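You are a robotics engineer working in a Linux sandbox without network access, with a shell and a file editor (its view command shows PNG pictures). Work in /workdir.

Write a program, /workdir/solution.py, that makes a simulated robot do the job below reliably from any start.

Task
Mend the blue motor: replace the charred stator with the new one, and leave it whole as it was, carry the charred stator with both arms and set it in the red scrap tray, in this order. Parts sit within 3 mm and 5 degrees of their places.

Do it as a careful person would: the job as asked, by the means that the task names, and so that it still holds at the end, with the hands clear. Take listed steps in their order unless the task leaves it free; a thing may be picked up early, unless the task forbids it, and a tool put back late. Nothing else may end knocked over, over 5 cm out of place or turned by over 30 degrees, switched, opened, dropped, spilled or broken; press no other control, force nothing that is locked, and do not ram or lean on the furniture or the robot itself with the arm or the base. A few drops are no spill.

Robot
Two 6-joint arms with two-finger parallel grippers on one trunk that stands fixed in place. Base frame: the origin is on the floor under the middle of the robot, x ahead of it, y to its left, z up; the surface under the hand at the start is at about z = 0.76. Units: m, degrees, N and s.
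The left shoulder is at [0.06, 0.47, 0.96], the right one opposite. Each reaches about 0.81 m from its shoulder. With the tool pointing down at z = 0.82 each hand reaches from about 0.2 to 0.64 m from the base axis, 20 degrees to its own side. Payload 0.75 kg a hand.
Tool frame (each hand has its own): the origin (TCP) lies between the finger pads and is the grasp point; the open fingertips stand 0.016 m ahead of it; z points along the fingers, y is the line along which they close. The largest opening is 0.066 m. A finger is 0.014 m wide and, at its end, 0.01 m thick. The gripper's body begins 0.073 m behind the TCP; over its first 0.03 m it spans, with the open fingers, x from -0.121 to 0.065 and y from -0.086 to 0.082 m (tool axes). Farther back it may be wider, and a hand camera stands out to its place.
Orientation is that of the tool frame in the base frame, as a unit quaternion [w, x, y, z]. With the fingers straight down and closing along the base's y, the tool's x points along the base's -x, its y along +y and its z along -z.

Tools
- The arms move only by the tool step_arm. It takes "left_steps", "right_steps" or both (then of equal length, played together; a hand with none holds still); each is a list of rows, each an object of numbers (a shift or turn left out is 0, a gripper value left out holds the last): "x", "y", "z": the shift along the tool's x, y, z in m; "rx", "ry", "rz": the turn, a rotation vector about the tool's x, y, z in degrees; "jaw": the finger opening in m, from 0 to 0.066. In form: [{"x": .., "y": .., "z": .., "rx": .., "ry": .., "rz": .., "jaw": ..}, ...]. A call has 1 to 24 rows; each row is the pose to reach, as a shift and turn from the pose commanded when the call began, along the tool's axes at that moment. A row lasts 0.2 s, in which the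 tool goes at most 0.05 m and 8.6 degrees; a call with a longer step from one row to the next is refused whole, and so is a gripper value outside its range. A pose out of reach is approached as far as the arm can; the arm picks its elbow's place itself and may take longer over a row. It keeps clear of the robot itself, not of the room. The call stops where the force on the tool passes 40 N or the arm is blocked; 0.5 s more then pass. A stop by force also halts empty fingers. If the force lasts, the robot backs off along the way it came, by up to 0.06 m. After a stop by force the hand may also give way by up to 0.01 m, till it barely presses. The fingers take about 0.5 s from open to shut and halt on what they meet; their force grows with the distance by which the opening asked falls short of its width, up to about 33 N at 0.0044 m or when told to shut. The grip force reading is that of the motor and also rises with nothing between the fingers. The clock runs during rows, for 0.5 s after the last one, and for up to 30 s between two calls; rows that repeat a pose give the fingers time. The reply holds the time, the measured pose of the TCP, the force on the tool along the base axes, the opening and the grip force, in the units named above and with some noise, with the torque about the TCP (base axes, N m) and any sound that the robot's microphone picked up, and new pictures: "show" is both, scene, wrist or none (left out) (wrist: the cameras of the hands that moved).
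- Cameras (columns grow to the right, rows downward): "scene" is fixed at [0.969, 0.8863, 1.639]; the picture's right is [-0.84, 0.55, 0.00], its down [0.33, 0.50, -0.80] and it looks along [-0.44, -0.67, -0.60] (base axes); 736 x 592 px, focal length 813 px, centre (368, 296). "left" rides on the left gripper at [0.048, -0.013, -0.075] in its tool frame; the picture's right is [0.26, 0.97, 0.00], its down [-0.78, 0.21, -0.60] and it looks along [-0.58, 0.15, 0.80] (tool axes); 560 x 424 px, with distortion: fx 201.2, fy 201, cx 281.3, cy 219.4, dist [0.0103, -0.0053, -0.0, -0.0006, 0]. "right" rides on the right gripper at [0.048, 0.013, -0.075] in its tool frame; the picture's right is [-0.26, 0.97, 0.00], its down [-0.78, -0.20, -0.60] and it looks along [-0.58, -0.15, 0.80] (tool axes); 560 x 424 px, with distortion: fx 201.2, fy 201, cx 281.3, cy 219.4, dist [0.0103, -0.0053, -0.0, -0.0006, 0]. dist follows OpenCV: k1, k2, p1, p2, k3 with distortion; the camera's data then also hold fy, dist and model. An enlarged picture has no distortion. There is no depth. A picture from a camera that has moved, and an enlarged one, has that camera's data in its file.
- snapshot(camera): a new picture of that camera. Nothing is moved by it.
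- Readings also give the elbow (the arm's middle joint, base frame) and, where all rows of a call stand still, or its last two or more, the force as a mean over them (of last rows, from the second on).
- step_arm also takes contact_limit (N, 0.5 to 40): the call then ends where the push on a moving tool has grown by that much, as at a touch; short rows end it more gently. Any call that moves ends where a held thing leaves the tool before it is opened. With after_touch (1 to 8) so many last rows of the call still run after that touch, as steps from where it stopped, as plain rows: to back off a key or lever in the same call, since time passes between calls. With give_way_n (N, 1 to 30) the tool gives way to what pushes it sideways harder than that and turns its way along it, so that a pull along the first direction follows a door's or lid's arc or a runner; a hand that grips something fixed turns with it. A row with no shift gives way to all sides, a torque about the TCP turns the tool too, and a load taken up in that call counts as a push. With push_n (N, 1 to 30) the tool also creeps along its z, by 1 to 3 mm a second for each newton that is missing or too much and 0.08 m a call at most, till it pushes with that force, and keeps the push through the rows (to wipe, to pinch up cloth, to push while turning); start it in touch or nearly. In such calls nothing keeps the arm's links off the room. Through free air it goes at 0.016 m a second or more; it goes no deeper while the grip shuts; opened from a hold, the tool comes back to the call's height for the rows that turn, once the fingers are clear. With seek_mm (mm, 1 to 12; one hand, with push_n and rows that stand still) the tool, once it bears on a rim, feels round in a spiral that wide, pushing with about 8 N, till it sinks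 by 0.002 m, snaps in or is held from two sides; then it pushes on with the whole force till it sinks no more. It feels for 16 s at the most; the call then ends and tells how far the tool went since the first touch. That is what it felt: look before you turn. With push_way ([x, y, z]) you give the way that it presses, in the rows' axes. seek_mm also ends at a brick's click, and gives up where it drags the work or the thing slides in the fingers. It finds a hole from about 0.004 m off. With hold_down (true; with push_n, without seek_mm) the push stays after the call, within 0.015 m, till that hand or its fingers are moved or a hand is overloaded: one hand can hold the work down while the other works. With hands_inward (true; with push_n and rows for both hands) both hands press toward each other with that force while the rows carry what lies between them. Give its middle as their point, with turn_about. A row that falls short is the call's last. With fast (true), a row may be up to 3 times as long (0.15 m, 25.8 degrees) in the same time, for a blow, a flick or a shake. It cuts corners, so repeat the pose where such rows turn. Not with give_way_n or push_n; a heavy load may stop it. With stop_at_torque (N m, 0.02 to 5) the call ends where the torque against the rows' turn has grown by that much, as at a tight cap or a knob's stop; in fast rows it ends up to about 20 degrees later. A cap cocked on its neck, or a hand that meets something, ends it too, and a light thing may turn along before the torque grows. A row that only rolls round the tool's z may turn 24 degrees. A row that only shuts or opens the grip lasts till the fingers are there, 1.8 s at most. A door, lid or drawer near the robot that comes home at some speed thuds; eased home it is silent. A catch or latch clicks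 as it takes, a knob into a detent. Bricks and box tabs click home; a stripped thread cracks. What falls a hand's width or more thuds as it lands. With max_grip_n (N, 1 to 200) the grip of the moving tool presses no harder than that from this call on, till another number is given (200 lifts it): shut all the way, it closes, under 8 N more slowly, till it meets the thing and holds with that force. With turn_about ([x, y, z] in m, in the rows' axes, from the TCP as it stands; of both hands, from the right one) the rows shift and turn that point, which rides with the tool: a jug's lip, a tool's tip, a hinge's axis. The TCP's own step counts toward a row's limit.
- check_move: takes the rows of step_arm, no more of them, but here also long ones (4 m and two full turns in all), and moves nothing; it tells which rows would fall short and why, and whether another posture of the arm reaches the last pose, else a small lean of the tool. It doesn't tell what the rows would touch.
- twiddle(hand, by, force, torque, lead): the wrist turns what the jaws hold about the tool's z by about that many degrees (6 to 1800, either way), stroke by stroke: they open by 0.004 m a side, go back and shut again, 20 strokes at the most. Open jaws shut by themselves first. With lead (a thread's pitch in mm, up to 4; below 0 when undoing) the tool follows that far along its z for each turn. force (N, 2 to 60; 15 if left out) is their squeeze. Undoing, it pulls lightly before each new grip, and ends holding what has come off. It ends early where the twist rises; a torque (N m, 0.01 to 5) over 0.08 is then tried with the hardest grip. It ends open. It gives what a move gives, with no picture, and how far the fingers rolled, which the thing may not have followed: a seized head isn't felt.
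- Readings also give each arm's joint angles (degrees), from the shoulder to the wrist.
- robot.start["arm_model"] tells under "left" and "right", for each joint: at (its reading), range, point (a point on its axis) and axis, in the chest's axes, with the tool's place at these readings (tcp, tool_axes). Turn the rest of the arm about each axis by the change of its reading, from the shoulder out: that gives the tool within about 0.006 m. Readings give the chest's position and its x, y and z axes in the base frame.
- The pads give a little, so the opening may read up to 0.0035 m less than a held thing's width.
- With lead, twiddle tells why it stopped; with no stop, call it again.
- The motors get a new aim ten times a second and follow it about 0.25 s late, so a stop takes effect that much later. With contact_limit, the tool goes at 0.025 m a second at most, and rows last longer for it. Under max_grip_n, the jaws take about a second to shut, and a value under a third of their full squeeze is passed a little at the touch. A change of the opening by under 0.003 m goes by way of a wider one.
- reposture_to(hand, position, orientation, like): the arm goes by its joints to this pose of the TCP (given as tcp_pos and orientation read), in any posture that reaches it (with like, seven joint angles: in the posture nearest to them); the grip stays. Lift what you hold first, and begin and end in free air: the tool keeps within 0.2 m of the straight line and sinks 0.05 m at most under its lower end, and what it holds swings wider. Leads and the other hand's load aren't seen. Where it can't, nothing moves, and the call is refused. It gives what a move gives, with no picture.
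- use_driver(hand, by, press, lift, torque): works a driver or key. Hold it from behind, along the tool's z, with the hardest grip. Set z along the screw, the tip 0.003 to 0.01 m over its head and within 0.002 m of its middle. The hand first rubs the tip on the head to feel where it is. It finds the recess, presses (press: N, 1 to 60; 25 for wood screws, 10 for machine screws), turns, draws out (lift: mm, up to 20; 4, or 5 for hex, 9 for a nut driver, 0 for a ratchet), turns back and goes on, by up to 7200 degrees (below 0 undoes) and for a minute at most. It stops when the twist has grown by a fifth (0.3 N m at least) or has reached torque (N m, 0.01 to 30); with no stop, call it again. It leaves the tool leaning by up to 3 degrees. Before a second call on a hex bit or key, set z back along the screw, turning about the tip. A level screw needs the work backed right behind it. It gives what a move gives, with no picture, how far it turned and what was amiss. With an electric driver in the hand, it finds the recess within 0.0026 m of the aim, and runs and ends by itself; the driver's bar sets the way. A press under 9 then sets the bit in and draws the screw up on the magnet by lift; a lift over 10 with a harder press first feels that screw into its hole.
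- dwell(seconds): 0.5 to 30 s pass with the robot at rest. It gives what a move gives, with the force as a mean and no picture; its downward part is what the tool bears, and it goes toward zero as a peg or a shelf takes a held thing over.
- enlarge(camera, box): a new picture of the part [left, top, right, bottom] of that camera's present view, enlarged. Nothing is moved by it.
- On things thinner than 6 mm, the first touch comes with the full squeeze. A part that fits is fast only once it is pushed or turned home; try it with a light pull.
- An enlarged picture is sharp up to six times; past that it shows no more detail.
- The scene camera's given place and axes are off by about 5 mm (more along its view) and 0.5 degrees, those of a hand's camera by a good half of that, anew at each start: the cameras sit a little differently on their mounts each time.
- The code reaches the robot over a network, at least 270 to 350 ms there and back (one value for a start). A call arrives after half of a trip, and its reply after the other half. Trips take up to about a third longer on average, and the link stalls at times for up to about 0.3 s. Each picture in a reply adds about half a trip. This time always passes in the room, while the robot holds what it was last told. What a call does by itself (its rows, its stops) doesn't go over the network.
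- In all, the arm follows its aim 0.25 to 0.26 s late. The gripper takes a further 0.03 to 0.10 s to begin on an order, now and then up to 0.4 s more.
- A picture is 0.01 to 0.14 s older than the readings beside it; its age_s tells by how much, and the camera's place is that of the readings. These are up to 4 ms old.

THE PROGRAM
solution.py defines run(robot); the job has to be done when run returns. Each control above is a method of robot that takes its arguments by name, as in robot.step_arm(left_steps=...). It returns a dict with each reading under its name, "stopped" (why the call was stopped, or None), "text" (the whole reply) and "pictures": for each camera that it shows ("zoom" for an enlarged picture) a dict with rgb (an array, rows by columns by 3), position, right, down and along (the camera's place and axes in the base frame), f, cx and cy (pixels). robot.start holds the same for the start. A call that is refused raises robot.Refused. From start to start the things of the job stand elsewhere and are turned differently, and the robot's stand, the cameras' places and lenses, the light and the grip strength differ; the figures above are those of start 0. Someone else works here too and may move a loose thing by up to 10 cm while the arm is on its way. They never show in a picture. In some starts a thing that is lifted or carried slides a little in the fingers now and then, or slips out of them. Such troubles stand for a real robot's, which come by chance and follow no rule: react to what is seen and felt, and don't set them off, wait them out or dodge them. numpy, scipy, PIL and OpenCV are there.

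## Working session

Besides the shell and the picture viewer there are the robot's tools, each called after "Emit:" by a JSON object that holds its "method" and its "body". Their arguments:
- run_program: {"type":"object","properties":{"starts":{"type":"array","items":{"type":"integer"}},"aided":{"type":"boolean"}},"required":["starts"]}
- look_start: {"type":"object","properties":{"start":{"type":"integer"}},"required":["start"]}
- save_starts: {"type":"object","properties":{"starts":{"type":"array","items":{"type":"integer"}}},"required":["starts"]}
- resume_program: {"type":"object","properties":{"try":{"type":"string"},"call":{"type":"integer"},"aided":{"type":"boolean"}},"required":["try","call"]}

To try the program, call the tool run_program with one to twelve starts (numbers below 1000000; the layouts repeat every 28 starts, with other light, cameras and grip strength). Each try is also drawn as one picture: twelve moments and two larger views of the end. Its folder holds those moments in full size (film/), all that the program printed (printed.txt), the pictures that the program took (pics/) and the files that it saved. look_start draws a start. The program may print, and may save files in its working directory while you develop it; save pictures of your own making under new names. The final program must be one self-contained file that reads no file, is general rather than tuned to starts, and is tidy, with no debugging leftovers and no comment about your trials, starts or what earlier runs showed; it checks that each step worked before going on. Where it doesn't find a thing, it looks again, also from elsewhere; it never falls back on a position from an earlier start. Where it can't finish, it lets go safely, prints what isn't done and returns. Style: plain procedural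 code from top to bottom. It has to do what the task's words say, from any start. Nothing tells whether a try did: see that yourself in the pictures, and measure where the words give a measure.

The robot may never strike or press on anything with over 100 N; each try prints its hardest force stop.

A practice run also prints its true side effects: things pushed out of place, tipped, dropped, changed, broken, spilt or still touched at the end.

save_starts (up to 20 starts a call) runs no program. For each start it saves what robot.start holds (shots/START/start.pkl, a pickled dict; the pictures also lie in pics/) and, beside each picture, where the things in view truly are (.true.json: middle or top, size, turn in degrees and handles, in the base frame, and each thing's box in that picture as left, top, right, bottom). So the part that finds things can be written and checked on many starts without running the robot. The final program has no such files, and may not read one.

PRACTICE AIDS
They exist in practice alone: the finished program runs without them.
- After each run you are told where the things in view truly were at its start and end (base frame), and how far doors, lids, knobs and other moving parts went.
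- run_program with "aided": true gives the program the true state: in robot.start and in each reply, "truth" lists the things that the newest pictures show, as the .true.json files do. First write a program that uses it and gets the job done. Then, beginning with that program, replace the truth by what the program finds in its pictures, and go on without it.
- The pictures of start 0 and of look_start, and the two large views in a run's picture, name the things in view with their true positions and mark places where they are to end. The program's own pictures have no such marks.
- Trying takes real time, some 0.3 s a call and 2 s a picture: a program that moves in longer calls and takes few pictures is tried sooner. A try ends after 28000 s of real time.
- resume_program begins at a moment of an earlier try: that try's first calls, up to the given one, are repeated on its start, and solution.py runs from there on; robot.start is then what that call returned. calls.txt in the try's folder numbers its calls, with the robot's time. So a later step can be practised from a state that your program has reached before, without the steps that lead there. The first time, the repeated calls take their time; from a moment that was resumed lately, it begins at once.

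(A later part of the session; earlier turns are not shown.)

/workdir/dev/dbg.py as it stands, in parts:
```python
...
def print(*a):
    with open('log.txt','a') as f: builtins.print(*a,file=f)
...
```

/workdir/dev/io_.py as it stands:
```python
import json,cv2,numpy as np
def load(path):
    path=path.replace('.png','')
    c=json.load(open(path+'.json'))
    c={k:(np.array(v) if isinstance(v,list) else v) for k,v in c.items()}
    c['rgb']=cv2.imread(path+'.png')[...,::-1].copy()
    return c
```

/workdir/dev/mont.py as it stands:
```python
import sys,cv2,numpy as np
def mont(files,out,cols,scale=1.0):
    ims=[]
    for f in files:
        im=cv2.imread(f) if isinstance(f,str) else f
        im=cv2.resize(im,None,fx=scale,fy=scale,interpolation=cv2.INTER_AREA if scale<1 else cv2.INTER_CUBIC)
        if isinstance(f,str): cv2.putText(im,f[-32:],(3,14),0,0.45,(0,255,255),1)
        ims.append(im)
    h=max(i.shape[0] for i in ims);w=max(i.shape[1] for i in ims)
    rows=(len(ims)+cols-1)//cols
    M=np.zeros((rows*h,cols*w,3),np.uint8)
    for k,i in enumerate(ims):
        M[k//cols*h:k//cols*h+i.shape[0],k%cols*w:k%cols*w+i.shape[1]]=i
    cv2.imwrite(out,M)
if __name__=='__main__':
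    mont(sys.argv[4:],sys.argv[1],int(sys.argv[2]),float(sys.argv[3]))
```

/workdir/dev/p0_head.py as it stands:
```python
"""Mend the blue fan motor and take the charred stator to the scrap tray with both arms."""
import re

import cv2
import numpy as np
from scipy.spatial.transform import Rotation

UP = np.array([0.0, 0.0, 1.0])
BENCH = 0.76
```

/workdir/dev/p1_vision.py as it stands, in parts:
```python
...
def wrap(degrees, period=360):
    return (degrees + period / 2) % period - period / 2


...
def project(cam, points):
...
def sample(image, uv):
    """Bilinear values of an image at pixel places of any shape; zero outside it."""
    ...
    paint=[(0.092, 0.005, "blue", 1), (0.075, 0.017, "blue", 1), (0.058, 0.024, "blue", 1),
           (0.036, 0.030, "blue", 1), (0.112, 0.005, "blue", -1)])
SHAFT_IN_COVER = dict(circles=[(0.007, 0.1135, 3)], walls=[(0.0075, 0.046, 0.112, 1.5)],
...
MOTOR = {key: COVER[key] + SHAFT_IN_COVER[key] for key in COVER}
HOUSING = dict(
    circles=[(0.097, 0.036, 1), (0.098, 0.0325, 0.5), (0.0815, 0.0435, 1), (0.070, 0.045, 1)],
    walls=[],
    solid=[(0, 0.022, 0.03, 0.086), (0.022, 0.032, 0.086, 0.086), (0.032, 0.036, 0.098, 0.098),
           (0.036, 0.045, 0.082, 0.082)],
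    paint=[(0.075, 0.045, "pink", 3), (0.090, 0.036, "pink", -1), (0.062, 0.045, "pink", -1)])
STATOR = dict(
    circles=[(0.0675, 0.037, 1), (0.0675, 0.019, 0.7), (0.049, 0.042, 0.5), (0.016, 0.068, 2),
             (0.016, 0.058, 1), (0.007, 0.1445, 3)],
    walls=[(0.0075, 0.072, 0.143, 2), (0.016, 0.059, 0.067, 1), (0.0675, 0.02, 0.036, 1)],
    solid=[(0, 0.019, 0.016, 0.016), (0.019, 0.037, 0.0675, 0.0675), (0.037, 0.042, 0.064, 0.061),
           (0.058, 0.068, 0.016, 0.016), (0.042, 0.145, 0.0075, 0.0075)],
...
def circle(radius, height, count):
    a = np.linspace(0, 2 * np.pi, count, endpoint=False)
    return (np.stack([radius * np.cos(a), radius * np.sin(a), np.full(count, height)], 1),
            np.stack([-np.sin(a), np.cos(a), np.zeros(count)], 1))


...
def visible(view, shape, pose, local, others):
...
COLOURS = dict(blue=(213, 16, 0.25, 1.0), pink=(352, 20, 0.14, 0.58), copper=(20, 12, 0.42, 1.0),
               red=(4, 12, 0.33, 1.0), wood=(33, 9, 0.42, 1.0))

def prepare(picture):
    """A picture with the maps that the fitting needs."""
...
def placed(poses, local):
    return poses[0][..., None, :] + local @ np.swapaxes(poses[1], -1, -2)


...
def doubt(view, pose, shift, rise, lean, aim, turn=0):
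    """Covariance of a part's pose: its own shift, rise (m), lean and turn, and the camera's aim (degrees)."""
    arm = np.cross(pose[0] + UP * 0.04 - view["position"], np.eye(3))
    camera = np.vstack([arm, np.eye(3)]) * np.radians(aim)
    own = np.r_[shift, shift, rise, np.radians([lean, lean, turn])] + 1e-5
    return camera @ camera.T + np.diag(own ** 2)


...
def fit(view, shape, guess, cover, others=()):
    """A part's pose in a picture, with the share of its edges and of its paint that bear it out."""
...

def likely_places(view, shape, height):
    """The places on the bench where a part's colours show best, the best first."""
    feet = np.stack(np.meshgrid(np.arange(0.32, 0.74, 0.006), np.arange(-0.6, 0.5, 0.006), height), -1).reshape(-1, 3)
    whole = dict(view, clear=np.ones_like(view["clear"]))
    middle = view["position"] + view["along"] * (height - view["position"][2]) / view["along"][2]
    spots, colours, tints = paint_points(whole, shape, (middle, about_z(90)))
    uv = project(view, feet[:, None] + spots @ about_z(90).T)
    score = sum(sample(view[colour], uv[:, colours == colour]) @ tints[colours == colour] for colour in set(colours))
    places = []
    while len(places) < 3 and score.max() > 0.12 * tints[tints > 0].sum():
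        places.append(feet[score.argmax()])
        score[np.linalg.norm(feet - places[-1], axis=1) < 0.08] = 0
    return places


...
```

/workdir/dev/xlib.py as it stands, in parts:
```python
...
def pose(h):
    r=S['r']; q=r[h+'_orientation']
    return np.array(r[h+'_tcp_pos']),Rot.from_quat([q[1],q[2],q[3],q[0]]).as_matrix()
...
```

View /workdir/dev/m1.png

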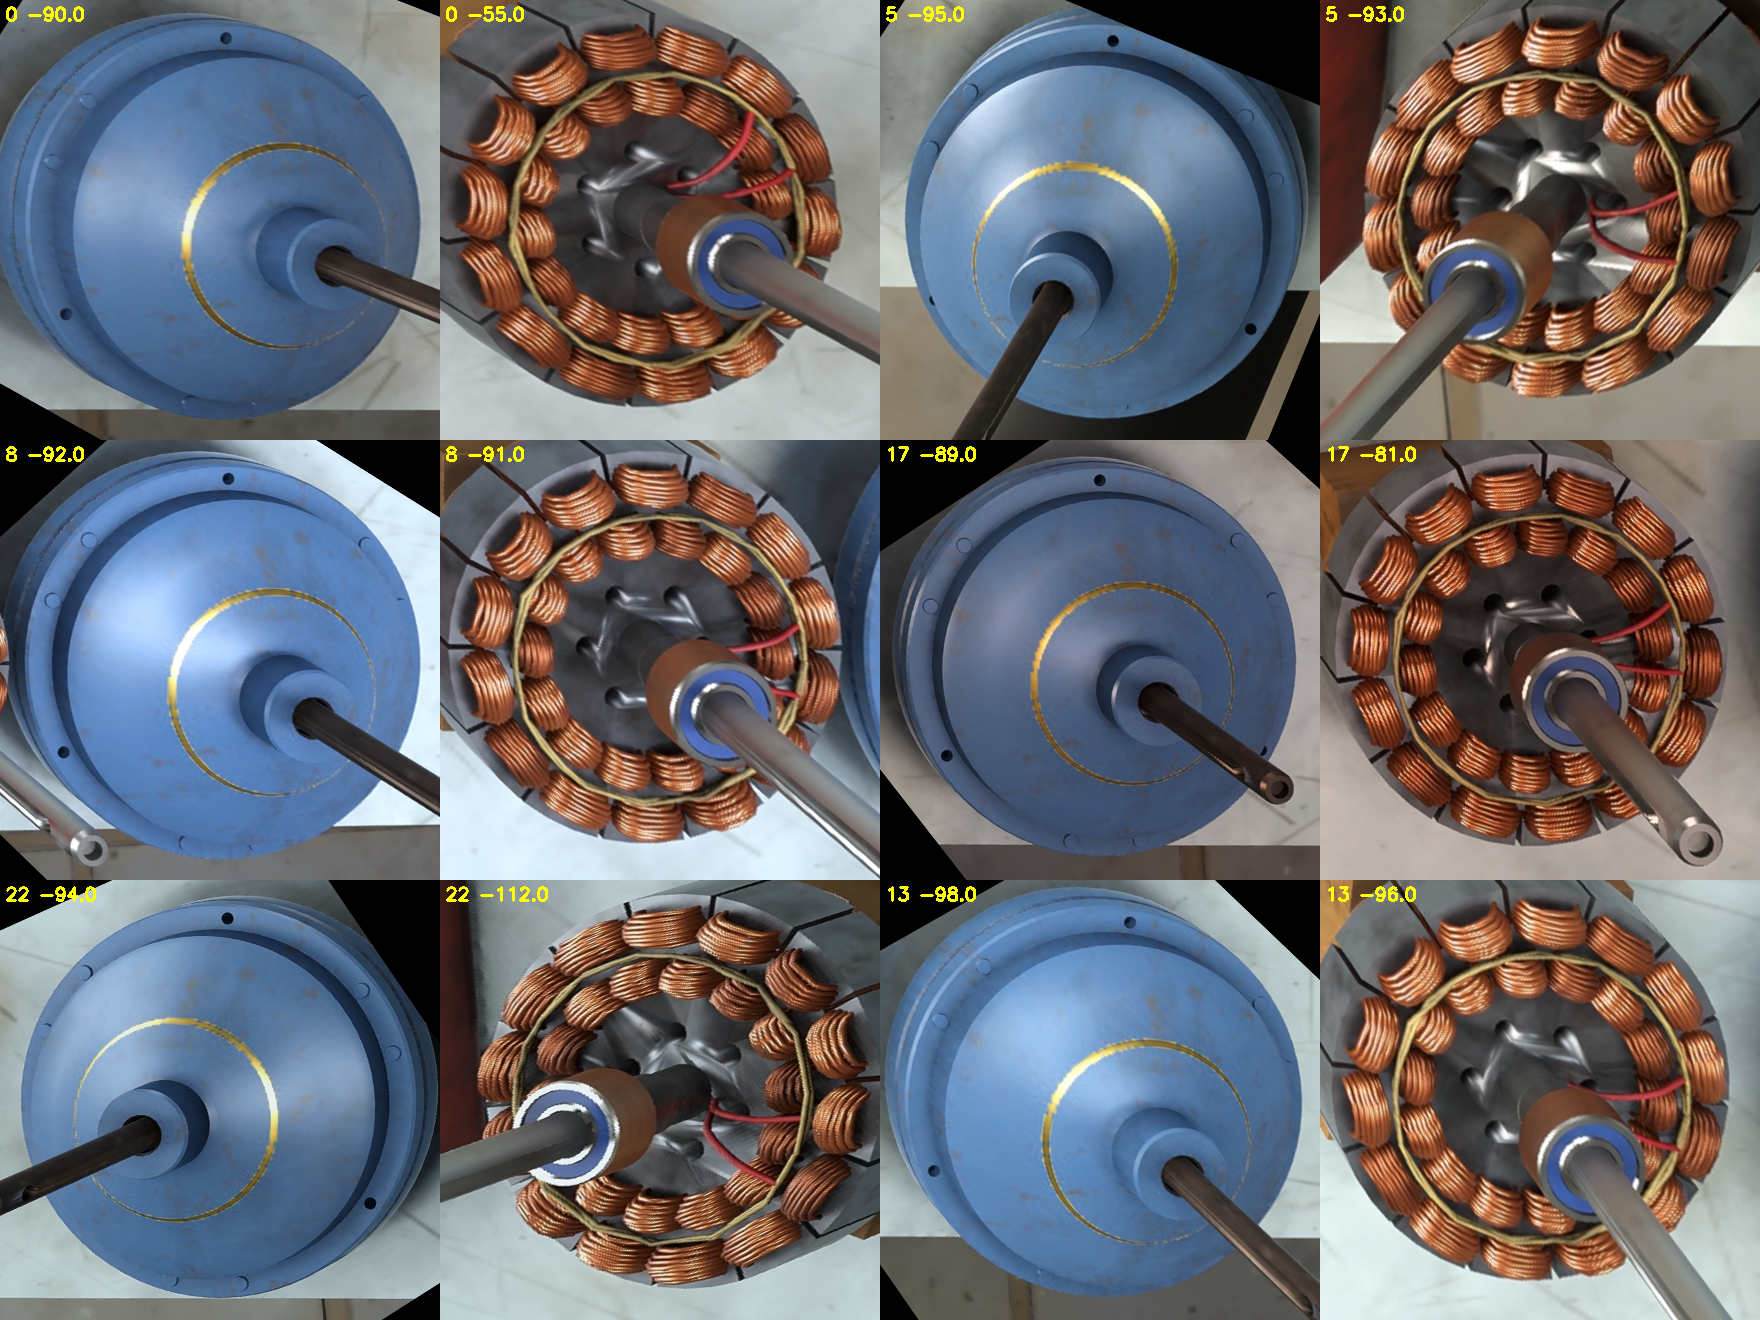

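```bash
cd /workdir; cat > dev/t8.py <<'E'
from vt import *
import json
def topv(view,pose,h,R=0.11,res=0.0005):
    a=np.arange(R,-R,-res);X,Y=np.meshgrid(a,a,indexing='ij')
    P=pose[0]+np.stack([X,Y,np.full_like(X,h)],-1)
    return sample(view['rgb'],project(view,P))[...,::-1]
ims=[]
for d,f,shape,g,h in (('029_start0','111_zoom',HOUSING,(0.44,-0.15,0.76),0.036),('029_start0','158_zoom',HOUSING,(0.44,-0.15,0.76),0.036),('029_start0','188_zoom',HOUSING,(0.44,-0.15,0.76),0.036)):
    v=prepare(load(f'/workdir/runs/{d}/pics/{f}'));g=(np.array(g),np.eye(3))
    p,sh,pa=fit(v,shape,g,doubt(v,g,0.015,0.015,0.1,0));print(p[0],sh,pa)
    ims.append(topv(v,p,h)[:440,:440].copy())
mont(ims,'/workdir/dev/m1.png',3,1.0)
E
python3 dev/t8.py; ls runs/029_start8/pics | grep zoom.png | tr '\n' ' '; grep -n "FOUND\|^==" runs/029_start0/log.txt | cut -c1-260
```

```text
[ 0.4356 -0.1434  0.7707] 0.7247542223173701 0.5557436348948007
[ 0.4319 -0.1435  0.7701] 0.7083906106011358 0.6634033501506094
[ 0.4321 -0.1428  0.7707] 0.6838301510035159 0.42209655421225356
005_zoom.png 016_zoom.png 024_zoom.png 050_zoom.png 053_zoom.png 054_zoom.png 083_zoom.png 085_zoom.png 137_zoom.png 139_zoom.png 141_zoom.png 187_zoom.png 188_zoom.png 190_zoom.png 226_zoom.png 1:== get_bearings call 0 t=0.0 top  [ 0.511 -0.281  0.796] y-90 t0 | bott [ 0.511 -0.281  0.76 ] y-90 t0 | char [ 0.511 -0.281  0.765] y-90 t0 | new  [0.509 0.032 0.781] y-55 t0 | rest [0.509 0.032 0.76 ] y-55 t0 | red  [0.544 0.28  0.76 ] y-85 t0
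3:   FOUND new stator [0.5051 0.0278 0.781 ] 90 T new  [0.509 0.032 0.781] y-55 t0
9:   FOUND new stator [0.505  0.0279 0.781 ] 90 T new  [0.509 0.032 0.781] y-55 t0
11:== clear_tray call 19 t=24.3 top  [ 0.511 -0.281  0.796] y-90 t0 | bott [ 0.511 -0.281  0.76 ] y-90 t0 | char [ 0.511 -0.281  0.765] y-90 t0 | new  [0.509 0.032 0.781] y-55 t0 | rest [0.509 0.032 0.76 ] y-55 t0 | red  [0.544 0.28  0.76 ] y-85 t0
13:   FOUND tray [0.54   0.2796 0.76  ] 95 T red  [0.544 0.28  0.76 ] y-85 t0
14:== push_rest_back call 21 t=24.3 top  [ 0.511 -0.281  0.796] y-90 t0 | bott [ 0.511 -0.281  0.76 ] y-90 t0 | char [ 0.511 -0.281  0.765] y-90 t0 | new  [0.509 0.032 0.781] y-55 t0 | rest [0.509 0.032 0.76 ] y-55 t0 | red  [0.544 0.28  0.76 ] y-85 t0
16:   FOUND new stator [0.5051 0.0314 0.781 ] 0 T new  [0.509 0.032 0.781] y-55 t0
26:== push_rest_back call 40 t=53.0 top  [ 0.511 -0.281  0.796] y-90 t0 | bott [ 0.511 -0.281  0.76 ] y-90 t0 | char [ 0.511 -0.281  0.765] y-90 t0 | new  [ 0.547 -0.003  0.781] y-56 t0 | rest [ 0.547 -0.003  0.76 ] y-55 t0 | red  [0.544 0.28  0.76 ] y-85 t0
28:   FOUND new stator [ 0.5431 -0.004   0.781 ] -0 T new  [ 0.547 -0.003  0.781] y-56 t0
29:== open_motor call 43 t=57.1 top  [ 0.511 -0.281  0.796] y-90 t0 | bott [ 0.511 -0.281  0.76 ] y-90 t0 | char [ 0.511 -0.281  0.765] y-90 t0 | new  [ 0.547 -0.003  0.781] y-56 t0 | rest [ 0.547 -0.003  0.76 ] y-55 t0 | red  [0.544 0.28  0.76 ] y-85 t0
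31:   FOUND motor [ 0.5062 -0.2824  0.796 ] 90 T top  [ 0.511 -0.281  0.796] y-90 t0
46:== pop call 66 t=94.4 top  [ 0.432 -0.142  0.796] y-89 t0 | bott [ 0.432 -0.142  0.76 ] y-89 t0 | char [ 0.432 -0.142  0.765] y-89 t0 | new  [ 0.547 -0.003  0.781] y-56 t0 | rest [ 0.547 -0.003  0.76 ] y-55 t0 | red  [0.544 0.28  0.76 ] y-85 t0
69:== take_out_charred call 88 t=136.8 top  [ 0.505 -0.375  0.76 ] y-88 t0 | bott [ 0.434 -0.152  0.76 ] y-89 t0 | char [ 0.434 -0.152  0.765] y-89 t0 | new  [ 0.547 -0.003  0.781] y-56 t0 | rest [ 0.547 -0.003  0.76 ] y-55 t0 | red  [0.544 0.28  0.76 ] y-85 t
71:   FOUND housing [ 0.4287 -0.1531  0.76  ] -0 T bott [ 0.434 -0.152  0.76 ] y-89 t0
73:   FOUND charred stator [ 0.4294 -0.1518  0.765 ] -0 T char [ 0.434 -0.152  0.765] y-89 t0
82:== gripped call 105 t=159.7 top  [ 0.505 -0.375  0.76 ] y-88 t0 | bott [ 0.434 -0.151  0.76 ] y-89 t0 | char [ 0.434 -0.151  0.764] y-89 t0 | new  [ 0.547 -0.003  0.781] y-56 t0 | rest [ 0.547 -0.003  0.76 ] y-55 t0 | red  [0.544 0.28  0.76 ] y-85 t0
101:== put_in_new call 126 t=208.3 top  [ 0.505 -0.375  0.76 ] y-88 t0 | bott [ 0.431 -0.151  0.76 ] y-89 t0 | char [0.434 0.086 0.76 ] y-80 t0 | new  [ 0.547 -0.003  0.781] y-56 t0 | rest [ 0.547 -0.003  0.76 ] y-55 t0 | red  [0.544 0.28  0.76 ] y-85 t0
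103:   FOUND housing [ 0.4253 -0.1525  0.76  ] -0 T bott [ 0.431 -0.151  0.76 ] y-89 t0
105:   FOUND new stator [ 0.5431 -0.004   0.781 ] -0 T new  [ 0.547 -0.003  0.781] y-56 t0
114:== gripped call 145 t=235.7 top  [ 0.505 -0.375  0.76 ] y-88 t0 | bott [ 0.431 -0.151  0.76 ] y-89 t0 | char [0.434 0.086 0.76 ] y-80 t0 | new  [ 0.548 -0.003  0.78 ] y-56 t0 | rest [ 0.547 -0.003  0.76 ] y-55 t0 | red  [0.544 0.28  0.76 ] y-85 t0
123:== over call 153 t=259.1 top  [ 0.505 -0.375  0.76 ] y-88 t0 | bott [ 0.431 -0.151  0.76 ] y-89 t0 | char [0.434 0.086 0.76 ] y-80 t0 | new  [ 0.43  -0.151  0.817] y-70 t0 | rest [ 0.55  -0.005  0.76 ] y-55 t0 | red  [0.544 0.28  0.76 ] y-85 t0
141:== end call 176 t=294.0 top  [ 0.505 -0.375  0.76 ] y-88 t0 | bott [ 0.429 -0.153  0.76 ] y-89 t0 | char [0.434 0.086 0.76 ] y-80 t0 | new  [ 0.43  -0.145  0.757] y-72 t8 | rest [ 0.55  -0.005  0.76 ] y-55 t0 | red  [0.544 0.28  0.76 ] y-85 t0
```

View /workdir/dev/m1.png

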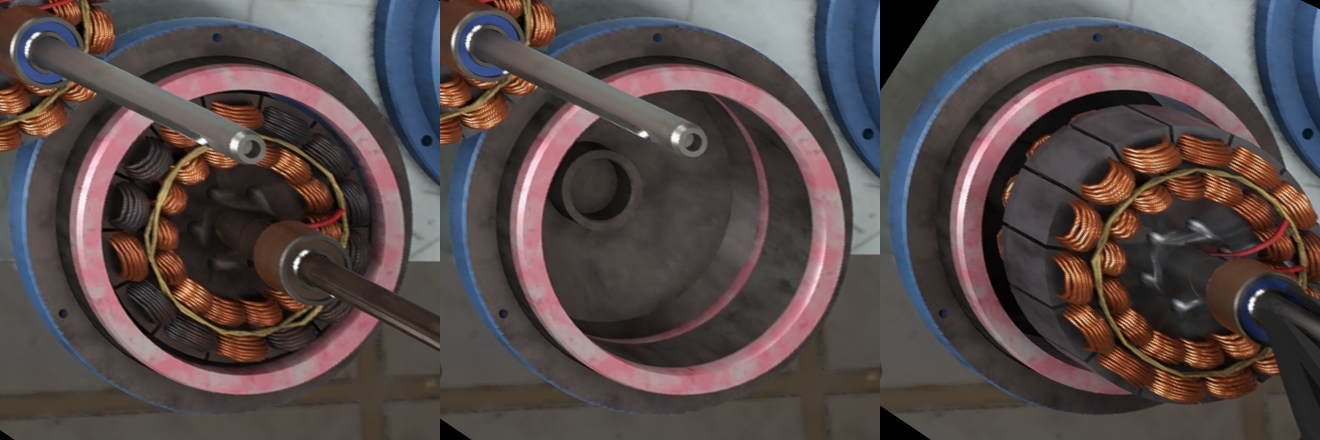

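```bash
cd /workdir; python3 - <<'E'
import re
p='dev/p1_vision.py';s=open(p).read()
s=s.replace('''           (0.036, 0.030, "blue", 1), (0.112, 0.005, "blue", -1)])''','''           (0.036, 0.030, "blue", 1), (0.112, 0.005, "blue", -1)])''')
s=s.replace('''               red=(4, 12, 0.33, 1.0), wood=(33, 9, 0.42, 1.0))''','''               red=(4, 12, 0.33, 1.0), wood=(33, 9, 0.42, 1.0), lead=(356, 11, 0.45, 1.0))''')
s=s.replace('''def likely_places(''','''def round_about(view, image, pose, radius, height):
    """An image's values on a ring of a part, for every half degree."""
    return sample(image, project(view, placed(pose, circle(radius, height, 720)[0])))


def ring_blur(values, degrees):
    return gaussian_filter1d(values, 2 * degrees, mode="wrap")


def turn_by_holes(view, shape, pose, others=()):
    """How far a cover or the housing is turned from a pose, by the three holes in its flange, and how clearly."""
    height, tone, dark = 0.036 if shape is HOUSING else 0.005, np.log(view["tone"].mean(-1)), []
    for radius in (0.09, 0.091, 0.092):
        on, outside = (ring_blur(round_about(view, tone, pose, r, height), 0.5) for r in (radius, radius + 0.004))
        dark.append(np.minimum.reduce([np.roll(on, 6), np.roll(on, -6), outside + 0.05]) - on)
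    seen = visible(view, shape, pose, circle(0.091, height + 0.001, 720)[0], others)
    score = ring_blur((np.clip(np.max(dark, 0), 0, None) * seen).reshape(3, -1).sum(0), 0.5)
    rival = np.roll(score, -score.argmax())[12:-12].max()
    return wrap(score.argmax() / 2 - 90, 120), score.max() / (rival + 0.01)


def turn_by_leads(view, pose, others=()):
    """How far a stator is turned from a pose: roughly by its two red leads, exactly by its fourteen coils."""
    score = np.zeros(720)
    for radius, height, spread in ((0.03, 0.046, 17), (0.035, 0.047, 15), (0.04, 0.047, 14.5), (0.044, 0.046, 14)):
        seen = visible(view, STATOR, pose, circle(radius, height, 720)[0], others)
        red = (ring_blur(round_about(view, view["lead"], pose, radius, height), 3) - 0.12) * seen
        score += np.roll(red, int(2 * spread)) + np.roll(red, -int(2 * spread))
    rough, angles = score.argmax() / 2, np.arange(720) / 2
    copper = round_about(view, view["copper"], pose, 0.058, 0.043)
    seen = visible(view, STATOR, pose, circle(0.058, 0.044, 720)[0], others)
    phase = np.angle((copper - copper[seen].mean()) * seen @ np.exp(14j * np.radians(angles)), deg=True) / 14
    return wrap(rough), wrap(rough + wrap(phase - rough, 360 / 14)), score.max()


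def likely_places(''')
open(p,'w').write(s)
p='dev/p0_head.py';s=open(p).read()
s=s.replace("from scipy.spatial","from scipy.ndimage import gaussian_filter1d\nfrom scipy.spatial");open(p,'w').write(s)
E
cat > dev/t8.py <<'E'
from vt import *
import json
for s in (0,5,8,17,22,13):
    d=f'/workdir/runs/027_start{s}/pics/'
    T={t['name']:t for t in json.load(open(f'/workdir/shots/{s}/pics/000_scene.true.json'))['things']}
    for f,n,shape,h in (('002_zoom','blue fan top cover',MOTOR,0.005),('003_zoom','new stator',STATOR,0.044)):
        v=prepare(load(d+f));t=T[n];g=(np.array(t['centre'][:2]+t['foot_top_z'][:1]),np.eye(3))
        p,sh,pa=fit(v,shape,g,doubt(v,g,0.015,0.015,0.1,0))
        print(s,n,t['yaw'],np.round(turn_by_holes(v,shape,p) if shape is MOTOR else turn_by_leads(v,p),2))
for d,f,shape,g,y in (('029_start0','111_zoom',HOUSING,(0.44,-0.15,0.76),-89),('029_start0','158_zoom',HOUSING,(0.44,-0.15,0.76),-89),('029_start0','188_zoom',HOUSING,(0.44,-0.15,0.76),-89),
  ('029_start0','112_zoom',STATOR,(0.44,-0.15,0.765),-89),('029_start0','159_zoom',STATOR,(0.54,0,0.781),-56),('029_start0','188_zoom',STATOR,(0.44,-0.15,0.8),-70),
  ('029_start8','137_zoom',HOUSING,(0.49,-0.14,0.76),-92),('029_start8','187_zoom',HOUSING,(0.49,-0.14,0.76),-92)):
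    v=prepare(load(f'/workdir/runs/{d}/pics/{f}'));g=(np.array(g),np.eye(3))
    p,sh,pa=fit(v,shape,g,doubt(v,g,0.015,0.015,0.1 if shape is HOUSING else 2,0))
    print(d,f,p[0],round(sh,2),y,np.round(turn_by_holes(v,shape,p) if shape is HOUSING else turn_by_leads(v,p),2))
E
python3 dev/t8.py
```

```text
0 blue fan top cover -90.0 [31.    5.52]
0 new stator -55.0 [-53.5  -42.67   3.34]
5 blue fan top cover -95.0 [25.5   8.11]
5 new stator -93.0 [ -92.   -103.15    1.65]
8 blue fan top cover -92.0 [28.    3.46]
8 new stator -91.0 [-90.   -79.63   2.26]
17 blue fan top cover -89.0 [31.   9.7]
17 new stator -81.0 [-79.   -67.98   3.09]
22 blue fan top cover -94.0 [27.5   2.52]
22 new stator -112.0 [-110.5   -99.86    1.81]
13 blue fan top cover -98.0 [22.    2.91]
13 new stator -96.0 [-95.5  -83.59   2.4 ]
029_start0 111_zoom [ 0.4356 -0.1434  0.7707] 0.72 -89 [30.5   2.76]
029_start0 158_zoom [ 0.4319 -0.1435  0.7701] 0.71 -89 [30.5   3.24]
029_start0 188_zoom [ 0.4321 -0.1428  0.7707] 0.68 -89 [4.5  1.04]
029_start0 112_zoom [ 0.4305 -0.1528  0.7675] 0.71 -89 [-59.   -70.49   1.59]
029_start0 159_zoom [ 0.5433 -0.0068  0.7819] 0.78 -56 [-55.   -44.     3.14]
029_start0 188_zoom [ 0.4247 -0.1568  0.7919] 0.62 -70 [-70.   -63.12   3.09]
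029_start8 137_zoom [ 0.496  -0.1421  0.7656] 0.8 -92 [28.5  10.07]
029_start8 187_zoom [ 0.496  -0.142   0.7657] 0.79 -92 [28.5  11.45]
```

```bash
cd /workdir; python3 - <<'E'
p='dev/p1_vision.py';s=open(p).read()
a=s.index('def turn_by_leads');b=s.index('def likely_places')
s=s[:a]+'''def turn_by_leads(view, pose, others=()):
    """How far a stator is turned from a pose, by its fourteen coils and its two red leads, and how clearly."""
    copper = round_about(view, view["copper"], pose, 0.058, 0.043)
    seen = visible(view, STATOR, pose, circle(0.058, 0.044, 720)[0], others)
    wave = (copper - copper.mean()) * seen @ np.exp(14j * np.radians(np.arange(720) / 2))
    turns, score = (np.angle(-wave, deg=True) + 360 * np.arange(14)) / 14, np.zeros(14)
    for radius, height, spread in ((0.03, 0.046, 16), (0.035, 0.047, 15), (0.04, 0.047, 14.5), (0.044, 0.046, 14)):
        seen = minimum_filter1d(visible(view, STATOR, pose, circle(radius, height, 720)[0], others), 21, mode="wrap")
        red = np.clip(ring_blur(round_about(view, view["lead"], pose, radius, height), 3) * 4, 0, 1)
        for side in (-1, 1):
            score += (red - 0.5 * seen)[np.round(2 * (turns + side * spread)).astype(int) % 720]
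    return wrap(turns[score.argmax()]), np.diff(np.sort(score))[-1]


'''+s[b:]
open(p,'w').write(s)
p='dev/p0_head.py';s=open(p).read()
s=s.replace("gaussian_filter1d\n","gaussian_filter1d, minimum_filter1d\n");open(p,'w').write(s)
E
python3 dev/t8.py | grep -v "top cover"
```

```text
0 new stator -55.0 [-55.54   3.  ]
5 new stator -93.0 [-90.35   3.39]
8 new stator -91.0 [-92.54   2.46]
17 new stator -81.0 [-80.9    3.48]
22 new stator -112.0 [-112.77    3.22]
13 new stator -96.0 [-96.41   2.5 ]
029_start0 111_zoom [ 0.4356 -0.1434  0.7707] 0.72 -89 [30.5   2.76]
029_start0 158_zoom [ 0.4319 -0.1435  0.7701] 0.71 -89 [30.5   3.24]
029_start0 188_zoom [ 0.4321 -0.1428  0.7707] 0.68 -89 [4.5  1.04]
029_start0 112_zoom [ 0.4305 -0.1528  0.7675] 0.71 -89 [-83.41   0.09]
029_start0 159_zoom [ 0.5433 -0.0068  0.7819] 0.78 -56 [-56.9   3. ]
029_start0 188_zoom [ 0.4247 -0.1568  0.7919] 0.62 -70 [-101.65    0.25]
029_start8 137_zoom [ 0.496  -0.1421  0.7656] 0.8 -92 [28.5  10.07]
029_start8 187_zoom [ 0.496  -0.142   0.7657] 0.79 -92 [28.5  11.45]
```

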